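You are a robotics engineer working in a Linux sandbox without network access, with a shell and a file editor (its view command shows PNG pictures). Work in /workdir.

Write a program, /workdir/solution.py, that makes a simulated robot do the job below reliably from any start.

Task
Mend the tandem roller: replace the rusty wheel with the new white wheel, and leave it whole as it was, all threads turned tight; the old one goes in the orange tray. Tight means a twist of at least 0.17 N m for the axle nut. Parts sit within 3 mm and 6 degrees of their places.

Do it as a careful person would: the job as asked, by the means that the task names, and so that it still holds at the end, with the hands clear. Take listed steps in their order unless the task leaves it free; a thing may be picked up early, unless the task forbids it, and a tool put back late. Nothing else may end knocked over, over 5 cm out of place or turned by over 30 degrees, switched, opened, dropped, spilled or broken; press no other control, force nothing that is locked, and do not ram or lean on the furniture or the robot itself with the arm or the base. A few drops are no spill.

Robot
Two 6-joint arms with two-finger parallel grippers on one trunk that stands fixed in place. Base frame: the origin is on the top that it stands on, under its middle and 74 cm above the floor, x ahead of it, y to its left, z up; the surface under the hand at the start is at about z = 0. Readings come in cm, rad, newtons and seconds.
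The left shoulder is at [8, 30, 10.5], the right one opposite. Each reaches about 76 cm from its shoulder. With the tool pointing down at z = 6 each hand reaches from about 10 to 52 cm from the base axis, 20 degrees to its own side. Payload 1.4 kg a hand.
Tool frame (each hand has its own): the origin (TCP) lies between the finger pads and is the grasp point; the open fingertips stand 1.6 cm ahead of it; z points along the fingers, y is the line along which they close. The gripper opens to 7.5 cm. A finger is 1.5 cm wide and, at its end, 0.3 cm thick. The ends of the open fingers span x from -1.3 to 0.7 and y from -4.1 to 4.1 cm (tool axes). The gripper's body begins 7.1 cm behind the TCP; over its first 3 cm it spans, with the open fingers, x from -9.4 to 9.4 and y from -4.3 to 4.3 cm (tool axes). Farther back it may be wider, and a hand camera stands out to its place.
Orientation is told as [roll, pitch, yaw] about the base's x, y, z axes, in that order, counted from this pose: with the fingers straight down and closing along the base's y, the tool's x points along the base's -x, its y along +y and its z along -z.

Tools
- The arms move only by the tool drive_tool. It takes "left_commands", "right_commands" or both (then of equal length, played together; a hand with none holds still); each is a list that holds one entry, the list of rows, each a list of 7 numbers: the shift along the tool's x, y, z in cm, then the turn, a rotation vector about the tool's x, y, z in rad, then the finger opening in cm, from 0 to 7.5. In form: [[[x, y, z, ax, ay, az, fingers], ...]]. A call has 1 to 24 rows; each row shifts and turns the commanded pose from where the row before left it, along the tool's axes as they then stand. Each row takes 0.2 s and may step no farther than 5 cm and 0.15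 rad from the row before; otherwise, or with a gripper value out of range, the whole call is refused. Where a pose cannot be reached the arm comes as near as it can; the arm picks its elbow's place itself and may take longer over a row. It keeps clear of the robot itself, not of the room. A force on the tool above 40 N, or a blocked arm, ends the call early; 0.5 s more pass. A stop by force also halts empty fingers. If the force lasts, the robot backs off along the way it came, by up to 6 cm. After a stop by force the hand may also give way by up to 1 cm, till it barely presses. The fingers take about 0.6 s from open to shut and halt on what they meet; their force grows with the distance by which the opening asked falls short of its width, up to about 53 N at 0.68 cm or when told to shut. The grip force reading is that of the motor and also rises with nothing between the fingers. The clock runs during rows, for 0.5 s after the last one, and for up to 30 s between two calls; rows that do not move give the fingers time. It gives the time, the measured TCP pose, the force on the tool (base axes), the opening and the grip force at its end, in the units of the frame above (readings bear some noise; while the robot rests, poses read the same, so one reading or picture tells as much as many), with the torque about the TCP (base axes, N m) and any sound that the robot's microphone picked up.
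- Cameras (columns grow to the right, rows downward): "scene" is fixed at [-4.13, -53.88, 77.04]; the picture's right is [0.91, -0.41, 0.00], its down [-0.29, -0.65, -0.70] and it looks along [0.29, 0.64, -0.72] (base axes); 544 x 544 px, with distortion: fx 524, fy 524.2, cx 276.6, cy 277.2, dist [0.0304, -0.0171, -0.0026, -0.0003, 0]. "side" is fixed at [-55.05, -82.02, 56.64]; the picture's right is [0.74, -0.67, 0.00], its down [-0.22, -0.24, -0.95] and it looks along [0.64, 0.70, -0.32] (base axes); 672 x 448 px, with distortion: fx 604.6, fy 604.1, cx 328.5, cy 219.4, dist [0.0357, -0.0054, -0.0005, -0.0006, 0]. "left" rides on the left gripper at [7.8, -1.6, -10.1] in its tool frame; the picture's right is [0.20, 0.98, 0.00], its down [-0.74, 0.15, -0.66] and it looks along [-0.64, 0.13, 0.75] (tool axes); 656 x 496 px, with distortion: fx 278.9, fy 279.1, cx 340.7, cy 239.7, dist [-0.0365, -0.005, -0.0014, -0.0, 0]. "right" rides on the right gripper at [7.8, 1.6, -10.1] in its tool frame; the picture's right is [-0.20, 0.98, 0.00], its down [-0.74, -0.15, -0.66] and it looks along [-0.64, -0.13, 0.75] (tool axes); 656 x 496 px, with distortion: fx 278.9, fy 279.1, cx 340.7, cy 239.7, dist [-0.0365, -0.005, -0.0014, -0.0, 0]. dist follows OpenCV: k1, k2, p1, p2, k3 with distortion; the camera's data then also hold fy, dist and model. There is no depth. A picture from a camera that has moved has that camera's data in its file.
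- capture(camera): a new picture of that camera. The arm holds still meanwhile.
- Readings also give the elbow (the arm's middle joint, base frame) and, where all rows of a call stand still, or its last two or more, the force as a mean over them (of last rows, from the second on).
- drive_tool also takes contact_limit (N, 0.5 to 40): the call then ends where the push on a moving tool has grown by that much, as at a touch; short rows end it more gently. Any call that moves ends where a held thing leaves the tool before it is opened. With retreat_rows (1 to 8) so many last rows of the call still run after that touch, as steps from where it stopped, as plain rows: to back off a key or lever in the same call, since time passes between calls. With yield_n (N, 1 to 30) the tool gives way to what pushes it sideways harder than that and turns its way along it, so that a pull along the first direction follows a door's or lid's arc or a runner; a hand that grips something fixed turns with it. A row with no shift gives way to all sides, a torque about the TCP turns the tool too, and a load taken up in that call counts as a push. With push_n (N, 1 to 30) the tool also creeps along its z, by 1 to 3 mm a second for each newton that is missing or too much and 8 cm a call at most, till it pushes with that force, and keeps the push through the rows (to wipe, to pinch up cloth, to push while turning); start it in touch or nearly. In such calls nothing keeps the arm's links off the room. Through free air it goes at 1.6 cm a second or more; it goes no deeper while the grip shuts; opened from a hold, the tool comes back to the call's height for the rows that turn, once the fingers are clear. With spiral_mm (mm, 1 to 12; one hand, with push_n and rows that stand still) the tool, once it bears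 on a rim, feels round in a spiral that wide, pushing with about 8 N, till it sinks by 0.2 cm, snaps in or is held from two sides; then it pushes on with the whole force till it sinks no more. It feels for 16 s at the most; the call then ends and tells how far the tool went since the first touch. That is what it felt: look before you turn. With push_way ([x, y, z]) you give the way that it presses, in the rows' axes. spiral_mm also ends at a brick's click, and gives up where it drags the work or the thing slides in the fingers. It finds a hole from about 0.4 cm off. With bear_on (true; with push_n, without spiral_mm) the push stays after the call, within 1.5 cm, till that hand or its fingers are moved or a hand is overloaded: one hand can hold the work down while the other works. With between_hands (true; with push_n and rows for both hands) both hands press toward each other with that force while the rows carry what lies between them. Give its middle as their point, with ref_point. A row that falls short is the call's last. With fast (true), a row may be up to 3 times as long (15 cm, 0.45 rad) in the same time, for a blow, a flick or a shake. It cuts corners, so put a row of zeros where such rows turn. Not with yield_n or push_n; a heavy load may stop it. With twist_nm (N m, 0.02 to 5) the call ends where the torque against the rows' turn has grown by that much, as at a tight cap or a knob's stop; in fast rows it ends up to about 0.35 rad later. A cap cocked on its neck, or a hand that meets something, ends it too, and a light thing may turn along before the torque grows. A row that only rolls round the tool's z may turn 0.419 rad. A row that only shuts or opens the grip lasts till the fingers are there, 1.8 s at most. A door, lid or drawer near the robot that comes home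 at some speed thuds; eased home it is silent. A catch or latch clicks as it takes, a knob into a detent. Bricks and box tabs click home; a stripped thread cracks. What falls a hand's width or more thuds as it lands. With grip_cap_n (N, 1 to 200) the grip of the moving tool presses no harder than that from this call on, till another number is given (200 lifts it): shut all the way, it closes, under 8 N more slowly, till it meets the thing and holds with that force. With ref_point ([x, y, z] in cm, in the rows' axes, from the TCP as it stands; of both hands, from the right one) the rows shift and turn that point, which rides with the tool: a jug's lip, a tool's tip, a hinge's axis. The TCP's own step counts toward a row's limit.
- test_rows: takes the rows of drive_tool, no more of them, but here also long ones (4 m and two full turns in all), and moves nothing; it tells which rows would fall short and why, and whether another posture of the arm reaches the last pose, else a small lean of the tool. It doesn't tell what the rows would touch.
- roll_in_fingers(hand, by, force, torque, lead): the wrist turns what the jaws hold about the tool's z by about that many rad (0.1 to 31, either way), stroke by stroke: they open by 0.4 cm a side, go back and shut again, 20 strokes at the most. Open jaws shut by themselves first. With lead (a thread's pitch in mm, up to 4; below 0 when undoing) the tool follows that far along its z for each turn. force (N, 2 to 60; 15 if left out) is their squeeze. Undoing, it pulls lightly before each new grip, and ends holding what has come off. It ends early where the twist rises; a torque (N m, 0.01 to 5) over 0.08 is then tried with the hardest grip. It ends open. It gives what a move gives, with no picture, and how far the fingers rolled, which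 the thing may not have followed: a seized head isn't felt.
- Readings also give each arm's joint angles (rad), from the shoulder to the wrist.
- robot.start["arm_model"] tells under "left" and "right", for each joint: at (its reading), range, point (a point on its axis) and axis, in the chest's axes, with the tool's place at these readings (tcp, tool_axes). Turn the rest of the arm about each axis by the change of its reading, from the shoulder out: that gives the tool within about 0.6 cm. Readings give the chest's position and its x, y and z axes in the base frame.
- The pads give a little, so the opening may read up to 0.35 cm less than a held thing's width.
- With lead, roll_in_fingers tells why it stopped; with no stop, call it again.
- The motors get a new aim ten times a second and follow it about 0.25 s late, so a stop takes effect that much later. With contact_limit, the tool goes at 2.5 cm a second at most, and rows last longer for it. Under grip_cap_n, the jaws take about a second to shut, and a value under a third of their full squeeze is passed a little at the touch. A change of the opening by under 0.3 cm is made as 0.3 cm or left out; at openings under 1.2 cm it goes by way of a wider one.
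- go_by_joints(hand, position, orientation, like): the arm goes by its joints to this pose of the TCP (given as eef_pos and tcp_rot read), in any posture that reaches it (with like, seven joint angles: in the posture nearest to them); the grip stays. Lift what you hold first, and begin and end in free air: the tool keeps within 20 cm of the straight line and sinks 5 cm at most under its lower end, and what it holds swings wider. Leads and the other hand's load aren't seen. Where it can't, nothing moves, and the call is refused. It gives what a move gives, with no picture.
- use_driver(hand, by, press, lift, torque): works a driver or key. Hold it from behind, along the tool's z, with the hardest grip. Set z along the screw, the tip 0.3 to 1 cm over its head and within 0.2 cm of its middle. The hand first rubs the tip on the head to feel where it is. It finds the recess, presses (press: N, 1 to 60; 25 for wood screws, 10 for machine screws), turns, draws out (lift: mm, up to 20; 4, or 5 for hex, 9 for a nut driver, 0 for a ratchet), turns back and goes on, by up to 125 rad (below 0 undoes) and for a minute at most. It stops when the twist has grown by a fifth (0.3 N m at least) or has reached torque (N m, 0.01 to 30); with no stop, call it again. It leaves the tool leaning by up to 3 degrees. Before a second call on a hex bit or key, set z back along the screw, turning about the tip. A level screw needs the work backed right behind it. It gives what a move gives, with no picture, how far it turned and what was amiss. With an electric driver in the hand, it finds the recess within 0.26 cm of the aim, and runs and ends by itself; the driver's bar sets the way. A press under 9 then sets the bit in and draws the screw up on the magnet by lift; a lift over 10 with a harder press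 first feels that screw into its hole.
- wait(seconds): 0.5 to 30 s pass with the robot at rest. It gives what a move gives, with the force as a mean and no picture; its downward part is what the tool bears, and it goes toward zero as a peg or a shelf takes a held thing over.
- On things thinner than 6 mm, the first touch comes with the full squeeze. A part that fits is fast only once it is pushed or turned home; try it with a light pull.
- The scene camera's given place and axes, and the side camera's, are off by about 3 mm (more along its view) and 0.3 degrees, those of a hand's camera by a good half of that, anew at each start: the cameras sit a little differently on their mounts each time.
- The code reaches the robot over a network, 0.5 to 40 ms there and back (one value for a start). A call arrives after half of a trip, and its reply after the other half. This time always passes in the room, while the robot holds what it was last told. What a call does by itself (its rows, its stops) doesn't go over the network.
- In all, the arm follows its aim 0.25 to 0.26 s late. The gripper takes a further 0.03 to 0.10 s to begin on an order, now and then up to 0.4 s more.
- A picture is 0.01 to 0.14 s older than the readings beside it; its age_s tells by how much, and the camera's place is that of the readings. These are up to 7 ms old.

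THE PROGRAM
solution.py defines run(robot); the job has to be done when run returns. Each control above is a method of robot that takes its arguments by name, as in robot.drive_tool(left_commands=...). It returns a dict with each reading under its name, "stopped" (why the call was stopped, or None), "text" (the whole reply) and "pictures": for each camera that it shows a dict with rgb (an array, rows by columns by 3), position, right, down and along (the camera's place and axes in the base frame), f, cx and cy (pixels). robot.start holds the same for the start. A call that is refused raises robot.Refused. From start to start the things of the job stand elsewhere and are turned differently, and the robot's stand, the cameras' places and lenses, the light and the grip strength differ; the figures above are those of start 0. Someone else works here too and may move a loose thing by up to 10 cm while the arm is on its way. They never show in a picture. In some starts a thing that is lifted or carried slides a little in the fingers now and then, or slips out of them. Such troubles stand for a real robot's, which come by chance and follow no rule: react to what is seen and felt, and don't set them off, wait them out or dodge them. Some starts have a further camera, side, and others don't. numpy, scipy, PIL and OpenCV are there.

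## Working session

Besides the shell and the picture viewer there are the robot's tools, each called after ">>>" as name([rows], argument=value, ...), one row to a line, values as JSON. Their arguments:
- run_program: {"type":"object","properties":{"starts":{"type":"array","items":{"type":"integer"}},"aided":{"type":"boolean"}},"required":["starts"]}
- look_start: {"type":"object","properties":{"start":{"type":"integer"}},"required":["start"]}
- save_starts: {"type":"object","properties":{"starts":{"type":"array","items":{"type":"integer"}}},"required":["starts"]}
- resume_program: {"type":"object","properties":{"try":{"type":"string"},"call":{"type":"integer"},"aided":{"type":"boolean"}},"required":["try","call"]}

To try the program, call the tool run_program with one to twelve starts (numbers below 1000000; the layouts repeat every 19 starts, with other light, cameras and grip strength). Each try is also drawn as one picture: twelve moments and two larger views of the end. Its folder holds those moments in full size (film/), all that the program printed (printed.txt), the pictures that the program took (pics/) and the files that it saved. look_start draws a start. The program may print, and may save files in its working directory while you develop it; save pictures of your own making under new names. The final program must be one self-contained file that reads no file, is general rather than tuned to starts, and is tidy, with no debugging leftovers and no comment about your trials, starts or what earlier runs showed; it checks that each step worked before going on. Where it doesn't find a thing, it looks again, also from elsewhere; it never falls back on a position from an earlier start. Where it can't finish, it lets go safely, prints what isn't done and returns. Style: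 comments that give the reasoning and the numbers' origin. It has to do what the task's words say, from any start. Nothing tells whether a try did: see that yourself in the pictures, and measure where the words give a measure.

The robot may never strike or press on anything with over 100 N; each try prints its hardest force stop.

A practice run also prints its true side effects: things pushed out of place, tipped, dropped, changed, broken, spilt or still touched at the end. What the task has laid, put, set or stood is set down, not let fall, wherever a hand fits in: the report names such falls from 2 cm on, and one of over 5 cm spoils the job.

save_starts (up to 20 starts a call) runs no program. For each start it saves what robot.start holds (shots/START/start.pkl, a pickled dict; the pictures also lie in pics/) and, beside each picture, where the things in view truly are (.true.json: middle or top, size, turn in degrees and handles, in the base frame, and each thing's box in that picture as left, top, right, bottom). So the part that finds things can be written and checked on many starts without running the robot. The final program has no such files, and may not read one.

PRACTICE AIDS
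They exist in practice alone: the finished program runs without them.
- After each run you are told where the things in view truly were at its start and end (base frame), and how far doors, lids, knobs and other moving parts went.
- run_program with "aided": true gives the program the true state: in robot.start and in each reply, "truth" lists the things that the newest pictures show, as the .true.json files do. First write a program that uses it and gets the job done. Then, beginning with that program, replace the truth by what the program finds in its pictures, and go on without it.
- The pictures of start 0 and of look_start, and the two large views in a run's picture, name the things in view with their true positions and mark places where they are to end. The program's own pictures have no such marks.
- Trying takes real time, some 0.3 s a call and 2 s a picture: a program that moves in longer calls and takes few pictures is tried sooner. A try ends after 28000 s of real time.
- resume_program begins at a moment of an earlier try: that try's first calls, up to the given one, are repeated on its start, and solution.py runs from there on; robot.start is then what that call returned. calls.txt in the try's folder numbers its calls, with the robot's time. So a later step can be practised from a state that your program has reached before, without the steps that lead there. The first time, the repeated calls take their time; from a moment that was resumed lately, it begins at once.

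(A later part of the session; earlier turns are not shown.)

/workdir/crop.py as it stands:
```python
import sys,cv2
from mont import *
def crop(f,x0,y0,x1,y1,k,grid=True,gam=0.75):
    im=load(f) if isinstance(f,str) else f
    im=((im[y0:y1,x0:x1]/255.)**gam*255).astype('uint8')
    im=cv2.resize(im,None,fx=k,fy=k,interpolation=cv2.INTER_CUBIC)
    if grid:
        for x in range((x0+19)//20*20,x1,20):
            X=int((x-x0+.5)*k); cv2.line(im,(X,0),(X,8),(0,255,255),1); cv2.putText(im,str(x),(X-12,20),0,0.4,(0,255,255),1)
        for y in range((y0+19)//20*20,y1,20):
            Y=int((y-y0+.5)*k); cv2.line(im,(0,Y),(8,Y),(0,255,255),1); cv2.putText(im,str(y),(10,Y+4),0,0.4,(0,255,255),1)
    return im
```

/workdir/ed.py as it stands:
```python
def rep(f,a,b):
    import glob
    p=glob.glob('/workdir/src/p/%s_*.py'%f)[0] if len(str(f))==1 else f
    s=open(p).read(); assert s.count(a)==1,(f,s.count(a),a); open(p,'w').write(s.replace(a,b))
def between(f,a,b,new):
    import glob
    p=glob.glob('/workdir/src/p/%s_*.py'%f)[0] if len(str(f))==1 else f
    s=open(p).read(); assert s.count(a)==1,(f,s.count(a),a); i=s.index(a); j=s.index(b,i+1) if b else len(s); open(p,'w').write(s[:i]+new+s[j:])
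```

View /workdir/tmp/m.png

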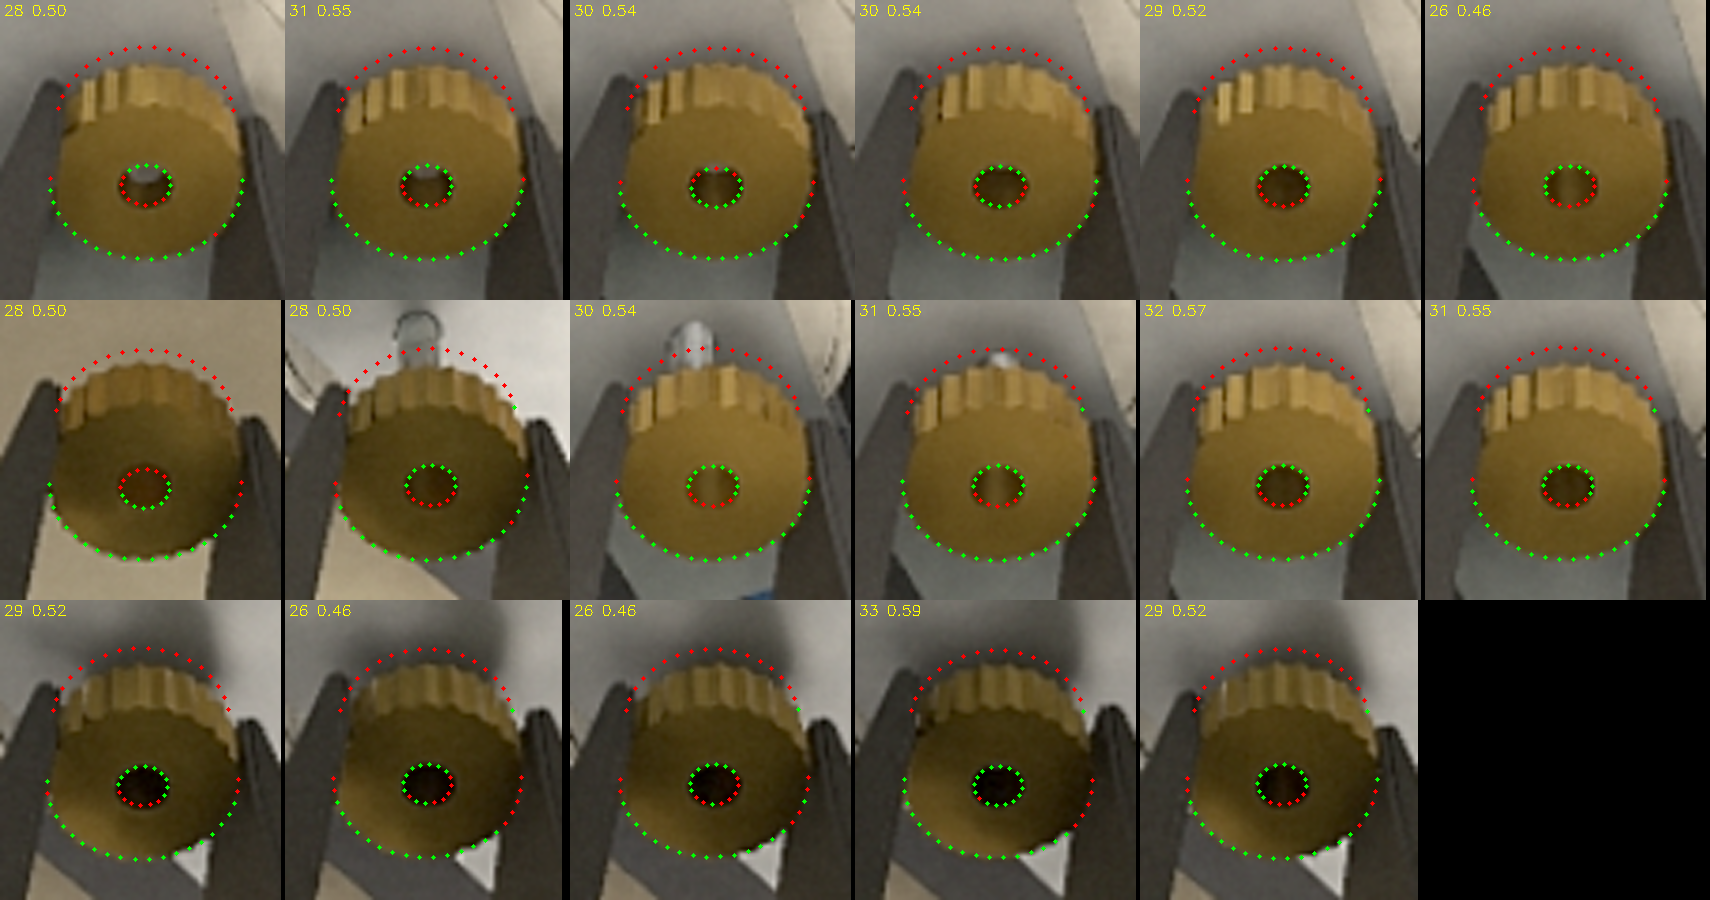

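```bash
cd /workdir && ls && wc -l src/p/*.py src/dev.py dv.py ed.py && cat src/p/1_geometry.py src/p/2_vision.py
```

```text
an1.py
an2.py
an3.py
an4.py
ba0.py
ba1.py
build.sh
crop.py
dv.py
ed.py
fing0.py
fing1.py
fing2.py
kin.py
lib0.py
mont.py
pics
plot.py
runs
shots
solution.py
src
start0
tmp
vis.py
   97 src/p/1_geometry.py
  263 src/p/2_vision.py
  107 src/p/3_things.py
  271 src/p/4_arm.py
  600 src/p/5_job.py
  102 src/dev.py
   39 dv.py
    8 ed.py
 1487 total
"""Mend a tandem roller: swap its rusty wheel for the spare white one.

The thumb nuts come off and go on the table, then the side plate; the rusty wheel goes in the tray,
the spare on its stud; plate and nuts go back, and the nuts are tightened.

The motors' readings are degrees off, while the parts fit within a millimetre or two. So the roller,
which is bolted down, serves as a gauge: each picture from a hand that shows it corrects that arm's
model, and a held part is measured in the same picture. Lengths are in cm, angles in rad.
"""
import cv2
import numpy as np
from scipy.spatial.transform import Rotation

X, Y, Z = np.eye(3)


class Trouble(Exception):
    """A step did not work out."""


# ---------------------------------------------------------------------------------------- geometry

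def turn(vector):
    """Rotation matrix of a rotation vector."""
    return cv2.Rodrigues(np.asarray(vector, float))[0]


def turn_vector(matrix):
    return Rotation.from_matrix(matrix).as_rotvec()


def unit(v):
    return v / np.maximum(np.linalg.norm(v, axis=-1, keepdims=True), 1e-12)


def wrap(angle):
    return (angle + np.pi) % (2 * np.pi) - np.pi


class Pose:
    """A rigid frame: position p and axes R (columns). Calling it takes points out of the frame."""

    def __init__(self, p=(0, 0, 0), R=np.eye(3)):
        self.p, self.R = np.array(p, float), np.array(R, float)

    def __mul__(self, other):
        return Pose(self.p + self.R @ other.p, self.R @ other.R)

    def __call__(self, points):
        return np.asarray(points, float) @ self.R.T + self.p

    @property
    def inv(self):
        return Pose(-self.R.T @ self.p, self.R.T)

    @property
    def yaw(self):
        """Heading of the y axis, which stays level both in a lying part and in a pitched hand."""
        return np.arctan2(-self.R[0, 1], self.R[1, 1])

    @property
    def tilt(self):
        return np.arccos(min(1.0, abs(self.R[2, 2])))

    def moved(self, shift=(0, 0, 0), spin=(0, 0, 0)):
        """Shifted, and turned about its own origin, both in the outer axes."""
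        return Pose(self.p + shift, turn(spin) @ self.R)

    def gap(self, other):
        """The shift and spin that lead from this pose to the other."""
        return np.r_[other.p - self.p, turn_vector(other.R @ self.R.T)]

    def apart(self, other):
        """Distance as seen from above."""
        return np.hypot(*(other.p - self.p)[:2])


def level(p, yaw=0.0):
    return Pose(p, turn(Z * yaw))


class Solid:
    """An upright prism: a rectangle round (x, y), grown by a radius, up to a height."""

    def __init__(self, x=0.0, y=0.0, half=(0, 0), radius=0.0, top=0.0):
        self.middle, self.half, self.radius, self.top = np.array([x, y]), np.array(half), radius, top

    def distance(self, points):
        """Level distance from the wall, below 0 inside."""
        d = np.abs(points[..., :2] - self.middle) - self.half
        return np.linalg.norm(np.maximum(d, 0), axis=-1) + np.minimum(d.max(-1), 0) - self.radius


def grid(xs, ys, z=0.0):
    return np.stack(np.broadcast_arrays(xs[:, None], ys[None, :], z), -1)


# ------------------------------------------------------------------------------------------ seeing

STEP = 0.25  # cell of the plan view: about one pixel of the fixed cameras
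TABLE = grid(np.arange(0, 58, STEP), np.arange(-44, 48, STEP))  # what either hand can reach

# How the colour changes across an edge, going outward, as weights of red, green and blue.
LIGHTER = np.ones(3) / 3
BLUER = np.array([-0.5, 0.0, 0.5])
GREYER = np.array([-0.4, 0.0, 0.6])  # zero on the tan table, lit or shaded; below zero on brass and orange
ANYHOW = np.zeros(3)  # shiny steel may be lighter or darker than what is next to it


class View:
    """A picture with its camera. free marks the pixels that show the room, not the hand itself."""

    def __init__(self, picture):
        self.rgb = cv2.GaussianBlur(picture["rgb"].astype(np.float32), (0, 0), 0.6)  # against grain
        u, _, vt = np.linalg.svd(np.array([picture[k] for k in ("right", "down", "along")]).T)
        self.pose = Pose(picture["position"], u @ vt)
        self.f = np.array([picture["f"], picture.get("fy", picture["f"])])
        self.c = np.array([picture["cx"], picture["cy"]]) - 0.5  # OpenCV counts from a pixel's middle
        self.dist = np.array(picture.get("dist", np.zeros(5)), float)
        self.whole = np.pad(np.ones(np.array(self.rgb.shape[:2]) - 6, np.uint8), 3)
        self.free = self.whole.copy()
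        self.table = None  # the bare table's colour in this camera

    def pixels(self, points):
        """Pixels of points in the camera's frame. The clips keep the lens polynomial from folding back."""
        depth = np.maximum(points[..., 2], 1e-3)
        x, y = np.clip(points[..., 0] / depth, -2, 2), np.clip(points[..., 1] / depth, -2, 2)
        k1, k2, p1, p2, k3 = self.dist[:5]
        r = x * x + y * y
        s = np.minimum(r, 3.0)
        g = 1 + s * (k1 + s * (k2 + s * k3))
        return self.c + self.f * np.stack([x * g + 2 * p1 * x * y + p2 * (r + 2 * x * x),
                                           y * g + 2 * p2 * x * y + p1 * (r + 2 * y * y)], -1)

    def project(self, points):
        return self.pixels(self.pose.inv(points))

    @staticmethod
    def sample(image, uv):
        flat = uv.reshape(len(uv), -1, 2).astype(np.float32)
        out = cv2.remap(image, flat, None, cv2.INTER_LINEAR, borderMode=cv2.BORDER_CONSTANT)
        return out.reshape(uv.shape[:-1] + image.shape[2:])

    def sees(self, uv):
        return self.sample(self.free, uv) > 0

    def blank(self, points, rim=7):
        """Leaves out the pixels covered by the hull of points in the camera's frame."""
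        hull = cv2.convexHull(self.pixels(points).round().astype(np.int32))
        cv2.fillConvexPoly(self.free, hull, 0)
        cv2.polylines(self.free, [hull], True, 0, rim)

    def usual_colour(self, points):
        uv = self.project(points)
        seen = self.sees(uv)
        return np.median(self.sample(self.rgb, uv)[seen], 0) if seen.sum() > 20 else None

    def colours(self, points):
        """What is seen at points, as a mask for each colour, and which points are seen at all.

        Colours are log ratios to the table's, which cancels the light and the camera's cast. Each limit
        lies about midway between the table and the stuff: steel and white are 0.25 bluer, the base is 0.9
        darker, the clamps are 1.0 bluer, brass and orange 0.4 to 1.0 less blue, orange and rust 0.35 less green.
        """
        uv = self.project(points)
        ratio = np.log((self.sample(self.rgb, uv) + 3) / (self.table + 3))
        light, blue, green = ratio.mean(-1), ratio[..., 2] - ratio[..., 0], ratio[..., 1] - ratio[..., 0]
        return {"dark": (light < -0.5) & (blue > 0.0),
                "steel": (light > -0.55) & (blue > 0.11) & (blue < 0.55),
                "white": (light > -0.15) & (blue > 0.08) & (blue < 0.55),
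                "blue": blue > 0.55,
                "brass": (blue < -0.22) & (green > 0.33 * blue),
                "orange": (blue < -0.55) & (green < -0.27),
                "rust": (blue > -0.7) & (green < -0.17) & (light < -0.25),
                "table": (np.abs(blue + 0.02) < 0.13) & (np.abs(green) < 0.1) & (light > -0.9)}, self.sees(uv)


def sightings(view, thing, height):
    """Where the thing may stand on a surface of that height: poses, the likeliest first.

    The picture is redrawn from above. The thing's marks (a colour that is, or is not, in a band along some
    walls) are matched at each place and heading, and their shares multiplied, which asks for all of them.
    """
    masks, seen = view.colours(TABLE + Z * (height + thing.face))
    around = ("table", True) if height == 0 else (thing.marks[0][0], False)
    marks = thing.marks + [(*around, thing.solids[:1], 0.8, 0.8 + thing.yard)]
    matches = [np.where(seen, masks[colour] == wanted, 0.45).astype(np.float32)  # what is hidden is in doubt
               for colour, wanted, *_ in marks]
    cells = int((thing.extent + thing.yard + 1) / STEP)
    reach = np.arange(-cells, cells + 1) * STEP
    best, heading = np.zeros(seen.shape), np.zeros(seen.shape)
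    for yaw in [0.0] if thing.round else np.arange(-np.pi / 2, np.pi / 2, np.pi / 36):
        local, score = level((0, 0, 0), yaw).inv(grid(reach, reach)), 1.0
        for match, (_, _, solids, near, far) in zip(matches, marks):
            distance = np.min([solid.distance(local) for solid in solids], 0)
            band = ((distance > near) & (distance < far)).astype(np.float32)
            score = score * cv2.filter2D(match, -1, band / band.sum())
        heading, best = np.where(score > best, yaw, heading), np.maximum(score, best)
    poses = []
    while best.max() > thing.least and len(poses) < 5:
        cell = np.unravel_index(best.argmax(), best.shape)
        poses.append(level(TABLE[cell] + Z * height, heading[cell]))
        poses[-1].score = best.max()
        best[np.linalg.norm(TABLE - TABLE[cell], axis=-1) < thing.extent + 1] = 0
    return poses


def likeness(view, thing, pose):
    """How much of what is seen of the thing's face has its colour, if it lies at pose."""
    colour, _, solids, near, far = thing.marks[0]
    reach = np.arange(-thing.extent, thing.extent, STEP)
    points = grid(reach, reach, thing.face)
    distance = solids[0].distance(points)
    masks, seen = view.colours(pose(points))
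    seen &= (distance > near) & (distance < far)
    return (masks[colour] & seen).sum() / max(seen.sum(), 10)


def edges(points, tangents, outwards, change):
    """Edge samples as rows of 12: place, tangent, outward way, change of colour."""
    return np.hstack([np.broadcast_to(a, np.shape(points)) for a in (points, tangents, outwards, change)])


def line(a, b, outward, change, step=0.4):
    a, b = np.array(a, float), np.array(b, float)
    n = max(1, round(np.linalg.norm(b - a) / step))
    return edges(a + np.outer((np.arange(n) + 0.5) / n, b - a), unit(b - a), outward, change)


def circle(centre, radius, change, count):
    angles = np.arange(count) * 2 * np.pi / count
    out = np.c_[np.cos(angles), np.sin(angles), 0 * angles]
    return edges(np.array(centre) + radius * out, np.cross(Z, out), out, change)


def box_outline(low, high, eye, change, step=0.4, corner=0.2):
    """A box's silhouette: the foot of the walls that face the eye, the top of the others."""
    rows = []
    for axis in (0, 1):
        for side, wall in ((-1, low[axis]), (1, high[axis])):
            a, b = np.array(low) + corner, np.array(high) - corner
            a[axis] = b[axis] = wall
            a[2] = b[2] = low[2] if (eye[axis] - wall) * side > 0 else high[2]
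            rows.append(line(a, b, side * np.eye(3)[axis], change, step))
    return np.vstack(rows)


def facing(rows, eye):
    return ((eye - rows[:, :3]) * rows[:, 6:9]).sum(1) > 0


def unhidden(rows, eye, boxes):
    """The rows whose line of sight passes through none of the boxes."""
    points, keep = rows[:, :3], np.ones(len(rows), bool)
    way = eye - points + 1e-9
    for low, high in boxes:
        a, b = (np.array(low) - points) / way, (np.array(high) - points) / way
        enter, leave = np.minimum(a, b).max(1), np.maximum(a, b).min(1)
        keep &= (enter > leave) | (leave < 0)
    return rows[keep]


def lay(view, rows, pose):
    """Pixels and outward normals of edge samples; pose is the thing's in the camera's frame."""
    uv, ahead, outside = (view.pixels(pose(rows[:, :3] + 0.01 * d)) for d in (0, rows[:, 3:6], rows[:, 6:9]))
    normal = unit(ahead - uv)[:, ::-1] * (1, -1)
    return uv, normal * np.where(((outside - uv) * normal).sum(1) < 0, -1, 1)[:, None]


def seek(view, uv, normal, change, reach):
    """Looks up to reach pixels along each normal for the steepest fitting edge, near ones preferred."""
    steps = np.arange(-reach - 1, reach + 1.1, 0.5)
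    across = np.array([-1.2, 0, 1.2])[:, None] * (normal[:, ::-1] * (1, -1))[:, None, None]
    probes = uv[:, None, None] + steps[:, None, None] * normal[:, None, None] + across
    profile = view.sample(view.rgb, probes).mean(2)
    rise = profile[:, 2:] - profile[:, :-2]
    slope = np.where(change.any(1)[:, None], (rise * change[:, None]).sum(2), np.abs(rise).mean(2))
    slope[~view.sees(probes[:, 1:-1, 1])] = 0
    a, b, c, steps = slope[:, :-2], slope[:, 1:-1], slope[:, 2:], steps[2:-2]
    merit = np.where((b >= a) & (b >= c), b, 0) / (1 + (steps / reach) ** 2)
    i, k = np.arange(len(uv)), merit.argmax(1)
    a, b, c = a[i, k], b[i, k], c[i, k]
    offset = steps[k] + 0.25 * (a - c) / np.minimum(a - 2 * b + c, -1e-6)  # a parabola's peak
    return offset, (merit[i, k] > 0) & (b > 2.0)  # 2 grey levels a pixel is above the grain


class Fit:
    """Lays an outline onto a picture's edges, coarse to fine, by robust least squares.

    place(x) gives the thing's pose in the camera's frame, spread how far each x may be from 0. The result
    is x, with the count and share of the outline's visible samples that lie on an edge.
    """

    def __init__(self, view, outline, place, spread, reaches, start=None):
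        prior = np.array(spread, float) ** -2
        x = np.zeros(len(prior)) if start is None else np.array(start, float)
        for reach in reaches:
            rows = outline(place(x).inv.p)
            uv, normal = lay(view, rows, place(x))
            seen = view.sees(uv) if len(rows) else np.zeros(0, bool)
            self.count, self.share = 0, 0.0
            if seen.sum() < 6:
                break
            rows, uv, normal = rows[seen], uv[seen], normal[seen]
            offset, found = seek(view, uv, normal, rows[:, 9:], reach)
            goal = uv + offset[:, None] * normal

            def miss(values):
                return ((view.pixels(place(values)(rows[:, :3])) - goal) * normal).sum(1)

            slope = np.stack([miss(x + 1e-4 * d) - miss(x) for d in np.eye(len(x))], 1) / 1e-4
            for scale in reach * np.array([0.5, 0.3, 0.2, 0.2]):
                r = miss(x)
                weight = found / (1 + (r / scale) ** 2) ** 2 / (2 * scale) ** 2
                x = x - np.linalg.solve(slope.T @ (weight[:, None] * slope) + np.diag(prior),
                                        slope.T @ (weight * r) + prior * x)
            good = found & (np.abs(miss(x)) < 0.7)
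            self.count, self.share = int(good.sum()), float(good.mean())
            self.dbg = (goal, miss(x), found, rows, normal)
        self.x = x


def fit_thing(view, thing, guess, spread, axes=np.eye(3), reaches=(10, 6, 4, 3, 2, 2)):
    """Fits the thing near the guess; spread holds three shifts and three spins in the given axes."""
    def pose(x):
        return guess.moved(axes @ x[:3], axes @ x[3:])

    camera = view.pose.inv
    fit = Fit(view, thing.outline, lambda x: camera * pose(x), spread, reaches)
    fit.pose = pose(fit.x)
    return fit


def fit_camera(view, roller, lost):
    """The camera's true pose from the roller's outline. A lost camera may be 6 degrees and 2 cm off."""
    def place(x):
        return view.pose.moved(x[:3], x[3:]).inv * roller.pose

    starts = [np.zeros(6)]
    if lost:
        # 45 pixels are 9 degrees. Try shifts and rolls of the whole outline, and start from the best.
        rows = roller.outline(place(starts[0]).inv.p)
        soft = cv2.GaussianBlur(view.rgb, (0, 0), 2.0)
        shifts = grid(*[np.arange(-45, 46, 3.0)] * 2)[..., :2].reshape(-1, 2)
        ranked = []
        for roll in np.radians([-6, -3, 0, 3, 6]):
            uv, normal = lay(view, rows, place(np.r_[0, 0, 0, view.pose.R[:, 2] * roll]))
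            at = uv[:, None] + shifts
            step = view.sample(soft, at + 3 * normal[:, None]) - view.sample(soft, at - 3 * normal[:, None])
            score = (np.clip((step * rows[:, None, 9:]).sum(2), -20, 20) * view.sees(at)).sum(0)
            du, dv = shifts[score.argmax()] / view.f
            ranked.append((score.max(), np.r_[0, 0, 0, view.pose.R @ (dv, -du, roll)]))
        starts += [x for _, x in sorted(ranked, key=lambda pair: -pair[0])[:3]]
    spread = [1.5] * 3 + [0.08] * 3 if lost else [0.25] * 3 + [0.012] * 3
    fit = max((Fit(view, roller.outline, place, spread, (12, 8, 5, 3, 2, 2), x) for x in starts),
              key=lambda fit: fit.count)
    fit.pose = view.pose.moved(fit.x[:3], fit.x[3:])
    return fit
```

```bash
cd /workdir && cat src/p/3_things.py src/p/4_arm.py
```

```text
# -------------------------------------------------------------------------------------- the things
# All sizes are the parts' own, measured in close pictures. A thing's origin lies in its underside.

STUD_Y = 3.6  # the studs stand at y = -3.6 and 3.6 in the roller's frame
STUD_TOP = 4.55
WHEEL_SEAT, PLATE_SEAT, NUT_SEAT = 1.6, 3.3, 3.6  # heights of the mounted parts' undersides
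THREAD_START = 4.2  # a loose nut sinks to here over the stud's plain tip
LEAD = 0.1  # M6


class Thing:
    pose = None
    round = False
    yard = 0.8  # width of the band round it that must look like its ground
    least = 0.35  # the score from which a sighting is worth a closer look


class Stand(Thing):
    """The robot's own trunk and the feet of its arms."""
    name, pose = "stand", Pose()
    solids = [Solid(radius=6.5, top=9), Solid(radius=4.5, top=99)] + [
        solid for y in (-30, 30) for solid in (Solid(5, y, (3.5, 10), top=0.6), Solid(6, y, radius=4.5, top=14))]


class Roller(Thing):
    """The fixed part: black base, back plate with spacers and studs, blue clamps."""
    name, face, extent, least = "roller", 1.5, 13.5, 0.15
    base = Solid(0.5, 0, (5, 12.5), top=1.3)
    clamps = [Solid(0.7, y, (0.9, 1.5), top=2.4) for y in (-10.7, 10.7)]
    solids = [base, Solid(0.7, 0, (2.1, 10.2), top=1.5)] + clamps + [
        solid for side in (-1, 1) for solid in (Solid(0.7, side * 7.8, (2.1, 0.7), top=PLATE_SEAT),
                                                Solid(0, side * STUD_Y, radius=0.3, top=STUD_TOP))]
    marks = [("dark", True, [base], -1.6, -0.2), ("blue", True, clamps, -9, 0)]

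    def outline(self, eye):
        """Only edges that stay the same while the roller is taken apart."""
        clamps = [(np.array([-0.2, y - 1.5, 1.65]), np.array([1.6, y + 1.5, 1.98])) for y in (-10.71, 10.71)]
        mounted = [((-1.6, -8.7, 1.6), (3.0, 8.7, 3.7)), ((2.3, -1.8, 3.0), (3.0, 1.8, 5.0)),
                   ((-2.5, -6.1, 1.6), (2.5, 6.1, 3.3)), ((-1.3, -4.9, 3.6), (1.3, 4.9, 5.0))]
        back = box_outline((-1.4, -10.2, 1.4), (2.8, 10.2, 1.49), eye, -LIGHTER, 0.25)
        grey = np.vstack([box_outline((-4.48, -12.49, 0.0), (5.48, 12.49, 1.17), eye, LIGHTER, 0.5),
                          back[np.abs(back[:, 1]) > 8.7]])
        grey = unhidden(grey, eye, [(low - (0.2, 0.2, 0.5), high + (0.2, 0.2, 0.1)) for low, high in clamps])
        return unhidden(np.vstack([grey] + [box_outline(*clamp, eye, -BLUER, 0.3) for clamp in clamps]), eye, mounted)

    def seat(self, side, height):
        return self.pose * Pose((0, side * STUD_Y, height))


class Tray(Thing):
    name, face, extent, yard, floor = "orange tray", 1.5, 9.6, 3.0, 0.4
    solids = [Solid(half=(7.5, 6), top=floor)] + [
        solid for side in (-1, 1) for solid in (Solid(side * 7.25, 0, (0.25, 6), top=3),
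                                                Solid(0, side * 5.75, (7.5, 0.25), top=3))]
    marks = [("orange", True, solids[:1], -3, -0.3)]

    def outline(self, eye):
        return box_outline((-7.5, -6.0, 0.0), (7.5, 6.0, 3.0), eye, GREYER, 0.5, 1.0)


class Nut(Thing):
    """width is what the fingers close on, tips where their ends go, play how far they open beyond it."""
    name, face, extent, round = "axle nut", 1.0, 1.2, True
    width, tips, play = 2.4, (0, 0, 0.25), 1.4
    solids = [Solid(radius=1.2, top=1.3)]
    marks = [("brass", True, solids, -9, -0.2)]
    underside = circle((0, 0, 0), 1.2, ANYHOW, 8)[:, :3]

    def outline(self, eye):
        rim = circle((0, 0, 0), 1.17, GREYER, 40)  # midway between the knurl's crests and roots
        rim[~facing(rim, eye), 2] = 1.3
        return np.vstack([rim, circle((0, 0, 1.3), 0.3, ANYHOW, 16)])


class Wheel(Thing):
    face, extent, round = 1.6, 2.4, True
    width, tips, play = 4.8, (0, 0, 0.2), 1.5
    solids = [Solid(radius=2.4, top=1.6)]
    underside = circle((0, 0, 0), 2.4, ANYHOW, 12)[:, :3]

    def __init__(self, colour):
        self.colour, self.name = colour, {"white": "new white wheel", "rust": "rusty wheel"}[colour]
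        self.marks = [(colour, True, self.solids, -1.1, -0.3), (colour, False, self.solids, -9, -1.45)]

    def outline(self, eye):
        """The upper face: its rim, the bearing's dark seal and the bore."""
        rings = [(2.38, ANYHOW, 48), (0.97, LIGHTER, 24), (0.65, -LIGHTER, 16), (0.46, ANYHOW, 12)]
        return np.vstack([circle((0, 0, 1.6), *ring) for ring in rings])


class Plate(Thing):
    """The side plate, held by its upright tab. Its origin is midway between its holes."""
    name, face, extent = "side plate", 0.3, 9.0
    width, tips, play = 0.3, (2.65, 0, 0.55), 1.8
    solids = [Solid(0.7, 0, (2.1, 8.5), top=0.3), Solid(2.65, 0, (0.15, 1.7), top=1.6)]
    marks = [("steel", True, solids[:1], -9, -0.3)]
    underside = grid(np.array([-1.4, 0, 2.8]), np.linspace(-8.5, 8.5, 13)).reshape(-1, 3)

    def outline(self, eye):
        above = eye * Z + (0.7, 0, 0)  # from here only upper edges are seen
        face = np.vstack([box_outline((-1.4, -8.5, 0.3), (2.8, 8.5, 0.3), above, ANYHOW, 0.35, 0.5)]
                         + [circle((0, y, 0.3), 0.37, ANYHOW, 14) for y in (-STUD_Y, STUD_Y)])
        tab = (2.5, -1.7, 1.6), (2.8, 1.7, 1.6)
        return np.vstack([unhidden(face, eye, [((2.4, -1.8, 0.0), (2.9, 1.8, 1.7))]),
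                          box_outline(*tab, above, ANYHOW, 0.3, 0.05)])


# ---------------------------------------------------------------------------------------- the arms

DOWN = np.diag([-1.0, 1.0, -1.0])  # the tool's axes at roll, pitch and yaw 0
TIPS = 1.6  # the fingertips ahead of the TCP
# Friction holds each joint still until its aim is this far off (rad); measured as the lag of slow moves.
STICK = np.array([6.0, 18.0, 17.0, 9.5, 9.0, 10.0]) / 1000
# Points on one finger, a wedge with a flat front and a sloping back; y counts from its inner face.
FINGER = np.array([(0.56, 0, 1.6), (0.56, 0.35, 1.6), (-0.6, 0, 1.6), (-0.6, 0.35, 1.6), (-1.2, 0.45, 0.9),
                   (-1.9, 0.5, 0.1), (-2.6, 0.6, -0.7), (-3.4, 0.8, -1.6), (-4.2, 1.0, -2.5), (0.56, 0.55, 0.3),
                   (0.56, 0.8, -1.3), (0.56, 2.5, -6.2), (0.56, 2.5, -8), (0.56, 0.3, -8), (-4.6, 0.2, -6),
                   (-4.6, 2.5, -6)])
BODY = grid(np.array([-9.4, 0, 9.4]), np.array([-4.3, 0, 4.3]), -7.1).reshape(-1, 3)


def pointing_down(yaw, pitch=0.0):
    return turn(Z * yaw) @ turn(Y * pitch) @ DOWN


def fingers(width):
    return [(FINGER + Y * width / 2) * (1, side, 1) for side in (-1, 1)]


def finger_outline(width):
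    """The dark fingers' edges as the hand's own camera sees them."""
    rows = []
    for side in (-1, 1):
        def at(x, y, z):
            return x, side * (width / 2 + y), z
        rows += [line(at(0.56, 0.342, 1.2), at(0.563, 0.713, -0.9), side * Y, LIGHTER, 0.2),
                 line(at(0.59, 0.985, -1.8), at(0.597, 2.232, -4.8), side * Y, LIGHTER, 0.25),
                 line(at(-0.86, -0.011, 1.2), at(-4.178, 0.168, -2.5), -side * Y, LIGHTER, 0.35),
                 line(at(0.56, 0.08, 1.474), at(0.56, 0.2, 1.474), Z, LIGHTER, 0.04)]
    return np.vstack(rows)


class Arm:
    """Moves a hand to true poses.

    q are the motors' angles and aim the angles that they are told; the rows sent are the steps between
    the tool poses of successive aims. The true pose is that of q plus each joint's offset.
    """

    def __init__(self, robot, side):
        self.robot, self.side = robot, side
        model, chest = robot.start["arm_model"][side], np.array(robot.start["chest position"])
        self.used = [i for i, axis in enumerate(model["axis"]) if np.any(axis)]
        self.rest, self.limits, self.pivots, axes = (np.array(model[key])[self.used]
                                                     for key in ("at", "range", "point", "axis"))
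        self.pivots, self.axes = self.pivots + chest, unit(axes)
        u, _, vt = np.linalg.svd(np.array(model["tool_axes"]).T)
        self.tool = Pose(np.array(model["tcp"]) + chest, u @ vt)
        self.offsets, self.shift, self.trim, self.fixes = np.zeros(6), np.zeros(3), np.zeros(6), []
        self.mount, self.table = None, None  # the camera's pose in the hand, and how it sees the table
        self.part, self.held = None, None  # what the hand holds, and its pose in the hand
        self.opening = self.told = 7.5
        self.read(robot.start)
        self.aim, self.doubt = self.q.copy(), np.full(6, 4.0)
        self.home = self.pose

    # The model.

    def chain(self, q):
        """The tool's pose at these angles, its Jacobian, and where the joints are."""
        link, pivots, axes = Pose(), [], []
        for pivot, axis, angle in zip(self.pivots, self.axes, q - self.rest):
            pivots.append(link(pivot))
            axes.append(link.R @ axis)
            R = turn(axis * angle)
            link = link * Pose(pivot - R @ pivot, R)
        tool = link * self.tool
        return tool, np.vstack([np.cross(axes, tool.p - pivots).T, np.transpose(axes)]), pivots

    def solve(self, goal, q):
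        for _ in range(25):
            tool, jacobian, _ = self.chain(q)
            gap = tool.gap(goal)
            if np.abs(gap).max() < 2e-4:
                return q
            step = np.linalg.lstsq(jacobian, gap, rcond=None)[0]
            q = q + step * min(1.0, 0.5 / np.abs(step).max())
        return None

    def bearing(self, point):
        return np.arctan2(*(point - self.pivots[0])[1::-1])

    def joints_for(self, goal):
        """The motors' angles, elbow up, that truly put the tool at goal, or None."""
        bearing = self.bearing(goal.p)
        seed = np.array([bearing * self.axes[0, 2], 0.5, 1.4, 1.25, 1.57,
                         wrap(goal.yaw - bearing) * np.sign(self.axes[5, 2])])
        q = self.solve(goal.moved(-self.trim[:3], -self.trim[3:]), seed)
        return None if q is None else q - self.offsets

    def spare(self, q):
        return -1.0 if q is None else min((q - self.limits[:, 0]).min(), (self.limits[:, 1] - q).min())

    def room(self, goal):
        """How far the joint nearest to its end would be from it at goal; below 0 if out of reach."""
        return self.spare(self.joints_for(goal))

    def posture(self, goal):
        """Like joints_for, but where the wrist cannot bend far enough the hand leans outward."""
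        outward = turn(Z * self.bearing(goal.p)) @ -Y
        for lean in np.arange(0, 0.7, 0.03):
            q = self.joints_for(goal.moved(spin=lean * outward))
            if self.spare(q) > 0.02:
                return q
        raise Trouble(f"the {self.side} hand cannot reach {goal.p.round()}")

    def read(self, reply):
        self.reply = reply
        self.read_pose = Pose(reply[self.side + "_eef_pos"],
                              Rotation.from_euler("xyz", reply[self.side + "_tcp_rot"]).as_matrix() @ DOWN)
        angles = np.array(reply[self.side + "_joint angles"])[self.used]
        q = self.solve(self.read_pose, angles)  # the pose is given with more digits than the angles
        self.q = angles if q is None else q
        self.width = reply[self.side + "_gripper_width"]
        self.torque = reply[self.side + "_wrist_torque"][2]

    @property
    def pose(self):
        return self.chain(self.q + self.offsets)[0].moved(self.trim[:3], self.trim[3:])

    def fix(self, true_pose):
        """Takes in a pose seen by the camera.

        The offsets (some 0.03 rad) and the roller's misplacement by the fixed camera (some 0.6 cm) are
        fitted to the last sightings; trim is the rest, mostly backlash, so that the newest holds exactly.
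        """
        self.fixes = self.fixes[-24:] + [(self.q, true_pose)]
        weight = 1 / np.array([0.12] * 3 + [0.005] * 3)
        prior = 1 / np.array([0.03] * 6 + [0.6, 0.6, 0.1])
        for _ in range(2):
            rows, gaps = [np.diag(prior)], [-prior * np.r_[self.offsets, self.shift]]
            for q, seen in self.fixes:
                tool, jacobian, _ = self.chain(q + self.offsets)
                rows.append(weight[:, None] * np.hstack([jacobian, np.eye(6, 3)]))
                gaps.append(weight * tool.moved(self.shift).gap(seen))
            step = np.linalg.lstsq(np.vstack(rows), np.concatenate(gaps), rcond=None)[0]
            self.offsets, self.shift = self.offsets + step[:6], self.shift + step[6:]
        self.trim = self.chain(self.q + self.offsets)[0].gap(true_pose)

    # Moving.

    def send(self, aims, free=True, **options):
        """Sets the fingers to self.opening, then plays the aims. Gives the reason of a stop, or None.

        A joint that slid freely rests STICK short of its aim, which tells what the aim really is.
        """
        rows = [[0.0] * 6 + [float(self.opening)]] * (self.opening != self.told or not aims)
        aims = [np.clip(aim, self.limits[:, 0] + 0.01, self.limits[:, 1] - 0.01) for aim in aims]
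        tools, before = [self.chain(aim)[0] for aim in [self.aim] + aims], self.q
        for a, b in zip(tools, tools[1:]):
            step = a.inv * b
            rows.append([*map(float, step.p), *map(float, turn_vector(step.R)), float(self.opening)])
        self.read(self.robot.drive_tool(**{self.side + "_commands": [rows]}, **options))
        self.told, self.aim = self.opening, aims[-1] if aims else self.aim
        if self.reply["stopped"] or "out of reach" in self.reply["text"]:  # the aim has been reset
            self.aim, self.doubt = self.q.copy(), np.full(6, 4.0)
            return self.reply["stopped"] or "out of reach"
        if free:
            way = np.sign(self.aim - self.q)
            slid = ((self.q - before) * way > 0.004) & (np.abs(self.aim - self.q) > 0.3 * STICK)
            gain = slid * self.doubt / (self.doubt + 1)
            self.aim = np.clip(self.aim + gain * (self.q + way * STICK - self.aim),
                               self.q - 1.7 * STICK, self.q + 1.7 * STICK)
            self.doubt = self.doubt * (1 - gain) + 0.03
        return None

    def aims_along(self, poses):
        """Aims through the poses, each joint led by its friction in the way that it goes."""
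        path = [self.q] + [self.posture(pose) for pose in poses]
        aims, lead = [], np.clip(self.aim - self.q, -STICK, STICK)
        for a, b in zip(path, path[1:]):
            lead = np.clip(lead + 6 * (b - a), -STICK, STICK)
            aims.append(b + lead)
        return aims + aims[-1:]  # a last row at rest lets the arm catch up

    def between(self, here, goal, step):
        """Poses on the straight line, turning the way round that the last joint allows."""
        change = self.posture(goal) - self.posture(here)
        swing = change[5] * np.sign(self.axes[5, 2]) + change[0] * self.axes[0, 2]
        lean = turn_vector(goal.R @ (turn(Z * swing) @ here.R).T)
        # 0.1 rad a row leaves room for the lead within the limit of 0.15.
        n = int(max(np.linalg.norm(goal.p - here.p) / step, (abs(swing) + np.linalg.norm(lean)) / 0.1)) + 1
        return [Pose(here.p + s * (goal.p - here.p), turn(s * lean) @ turn(s * swing * Z) @ here.R)
                for s in np.arange(1, n + 1) / n]

    def follow(self, poses, free=True):
        aims = self.aims_along(poses)
        for i in range(0, len(aims), 23):
            stop = self.send(aims[i:i + 23], free and i + 23 >= len(aims), fast=True)
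            if stop and stop != "out of reach":
                raise Trouble(f"the {self.side} hand {stop}")

    def travel(self, goal, step=1.0, free=True):
        self.follow(self.between(self.pose, goal, step), free)

    def settle(self, goal, point=(0, 0, TIPS), within=(0.07, 0.12, 0.015, 0.03), tries=10):
        """Nudges the joints until that point of the hand is within (sideways, height, lean, twist) of goal.

        A joint that breaks loose jumps by about a fifth of STICK, so each nudge moves as few as will do
        and leaves the others resting well inside their friction. Gives the miss in units of within.
        """
        allowed = np.array(within)[[0, 0, 1, 2, 2, 3]]
        boost = np.zeros(6)
        for attempt in range(tries + 1):
            here = self.pose
            gap = (here * Pose(point)).gap(goal * Pose(point)) / allowed
            miss = max(np.hypot(*gap[:2]), abs(gap[2]), np.hypot(*gap[3:5]), abs(gap[5]))
            if miss < 1 or attempt == tries:
                return miss
            jacobian = self.chain(self.q + self.offsets)[1]
            jacobian[:3] += np.cross(jacobian[3:].T, here.R @ point).T
            jacobian = jacobian / allowed[:, None]
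            scatter = ((jacobian * STICK * 0.2) ** 2).sum(0) + 0.02
            choices = []
            for choice in range(1, 64):
                some, move = (choice >> np.arange(6)) & 1 > 0, np.zeros(6)
                move[some] = np.linalg.lstsq(jacobian[:, some], gap, rcond=None)[0]
                choices.append((((jacobian @ move - gap) ** 2).sum() + scatter[some].sum(), move))
            move = min(choices, key=lambda pair: pair[0])[1]
            way, before = np.sign(move), self.q
            boost *= way * boost > 0
            resting = np.clip(self.aim, self.q - 0.6 * STICK, self.q + 0.6 * STICK)
            if self.send([np.where(way == 0, resting, self.q + move + way * 0.85 * STICK + boost)], fast=True):
                return np.inf
            stuck = (self.q - before) * way < np.minimum(0.0015, 0.5 * np.abs(move))
            boost = np.where(stuck, boost + way * 0.12 * STICK, 0)

    def roll(self, start, centre, by, rise=0.0, pull=0.0, free=False, **options):
        """Swings the hand from the pose start round the upright through centre, rising as it goes.

        pull lifts the aim by so much more at the end. Gives the reason of a stop, or None.
        """
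        n = int(abs(by) / 0.25) + 1  # a whole stroke then fits in one call
        poses = [Pose(centre + Z * s * rise, turn(Z * s * by)) * start.moved(-centre) for s in np.arange(1, n + 1) / n]
        aims = self.aims_along(poses + [poses[-1].moved(Z * pull)] * 2 * bool(pull))
        for k in range(n - 1):  # the wrist's motors trail the others' by about a third of a row
            aims[k] = aims[k] + (aims[k + 1] - aims[k]) * (0, 0, 0, 0.3, 0.3, 0.3)
        return self.send(aims, free, fast=True, **options)

    def jaws(self, opening):
        self.opening = opening
        self.send([], free=False)

    # Looking.

    def links(self):
        """The arm as sets of points whose hulls hold it: links 7 cm thick, and the hand."""
        cube = np.vstack([grid(*[np.array([-3.5, 3.5])] * 2, z).reshape(-1, 3) for z in (-3.5, 3.5)])
        joints = self.chain(self.q + self.offsets)[2] + [self.pose(-9 * Z)]
        return [np.vstack([a + cube, b + cube]) for a, b in zip(joints, joints[1:])] + [
            self.pose(points) for points in (*fingers(self.width), np.vstack([BODY, BODY - 6 * Z]))]

    def capture(self):
        view = View(self.robot.capture(camera=self.side)["pictures"][self.side])
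        if self.mount is None:
            # The camera sits some millimetres off its given place; the fingers in its picture tell how.
            given = self.read_pose.inv * view.pose
            fit = Fit(view, lambda eye: finger_outline(self.width), lambda x: given.moved(x).inv,
                      [0.3] * 3, (10, 6, 4, 3, 2))
            self.mount = given.moved(fit.x) if fit.share > 0.5 else given
            self.cal = (fit.x, fit.share)
        view.pose, view.table = self.pose * self.mount, self.table
        for finger in fingers(self.width):
            view.blank(self.mount.inv(finger))
        view.free[int(view.pixels(self.mount.inv((0, 0, -5.0)))[1]):] = 0  # the gripper's body
        return view
```

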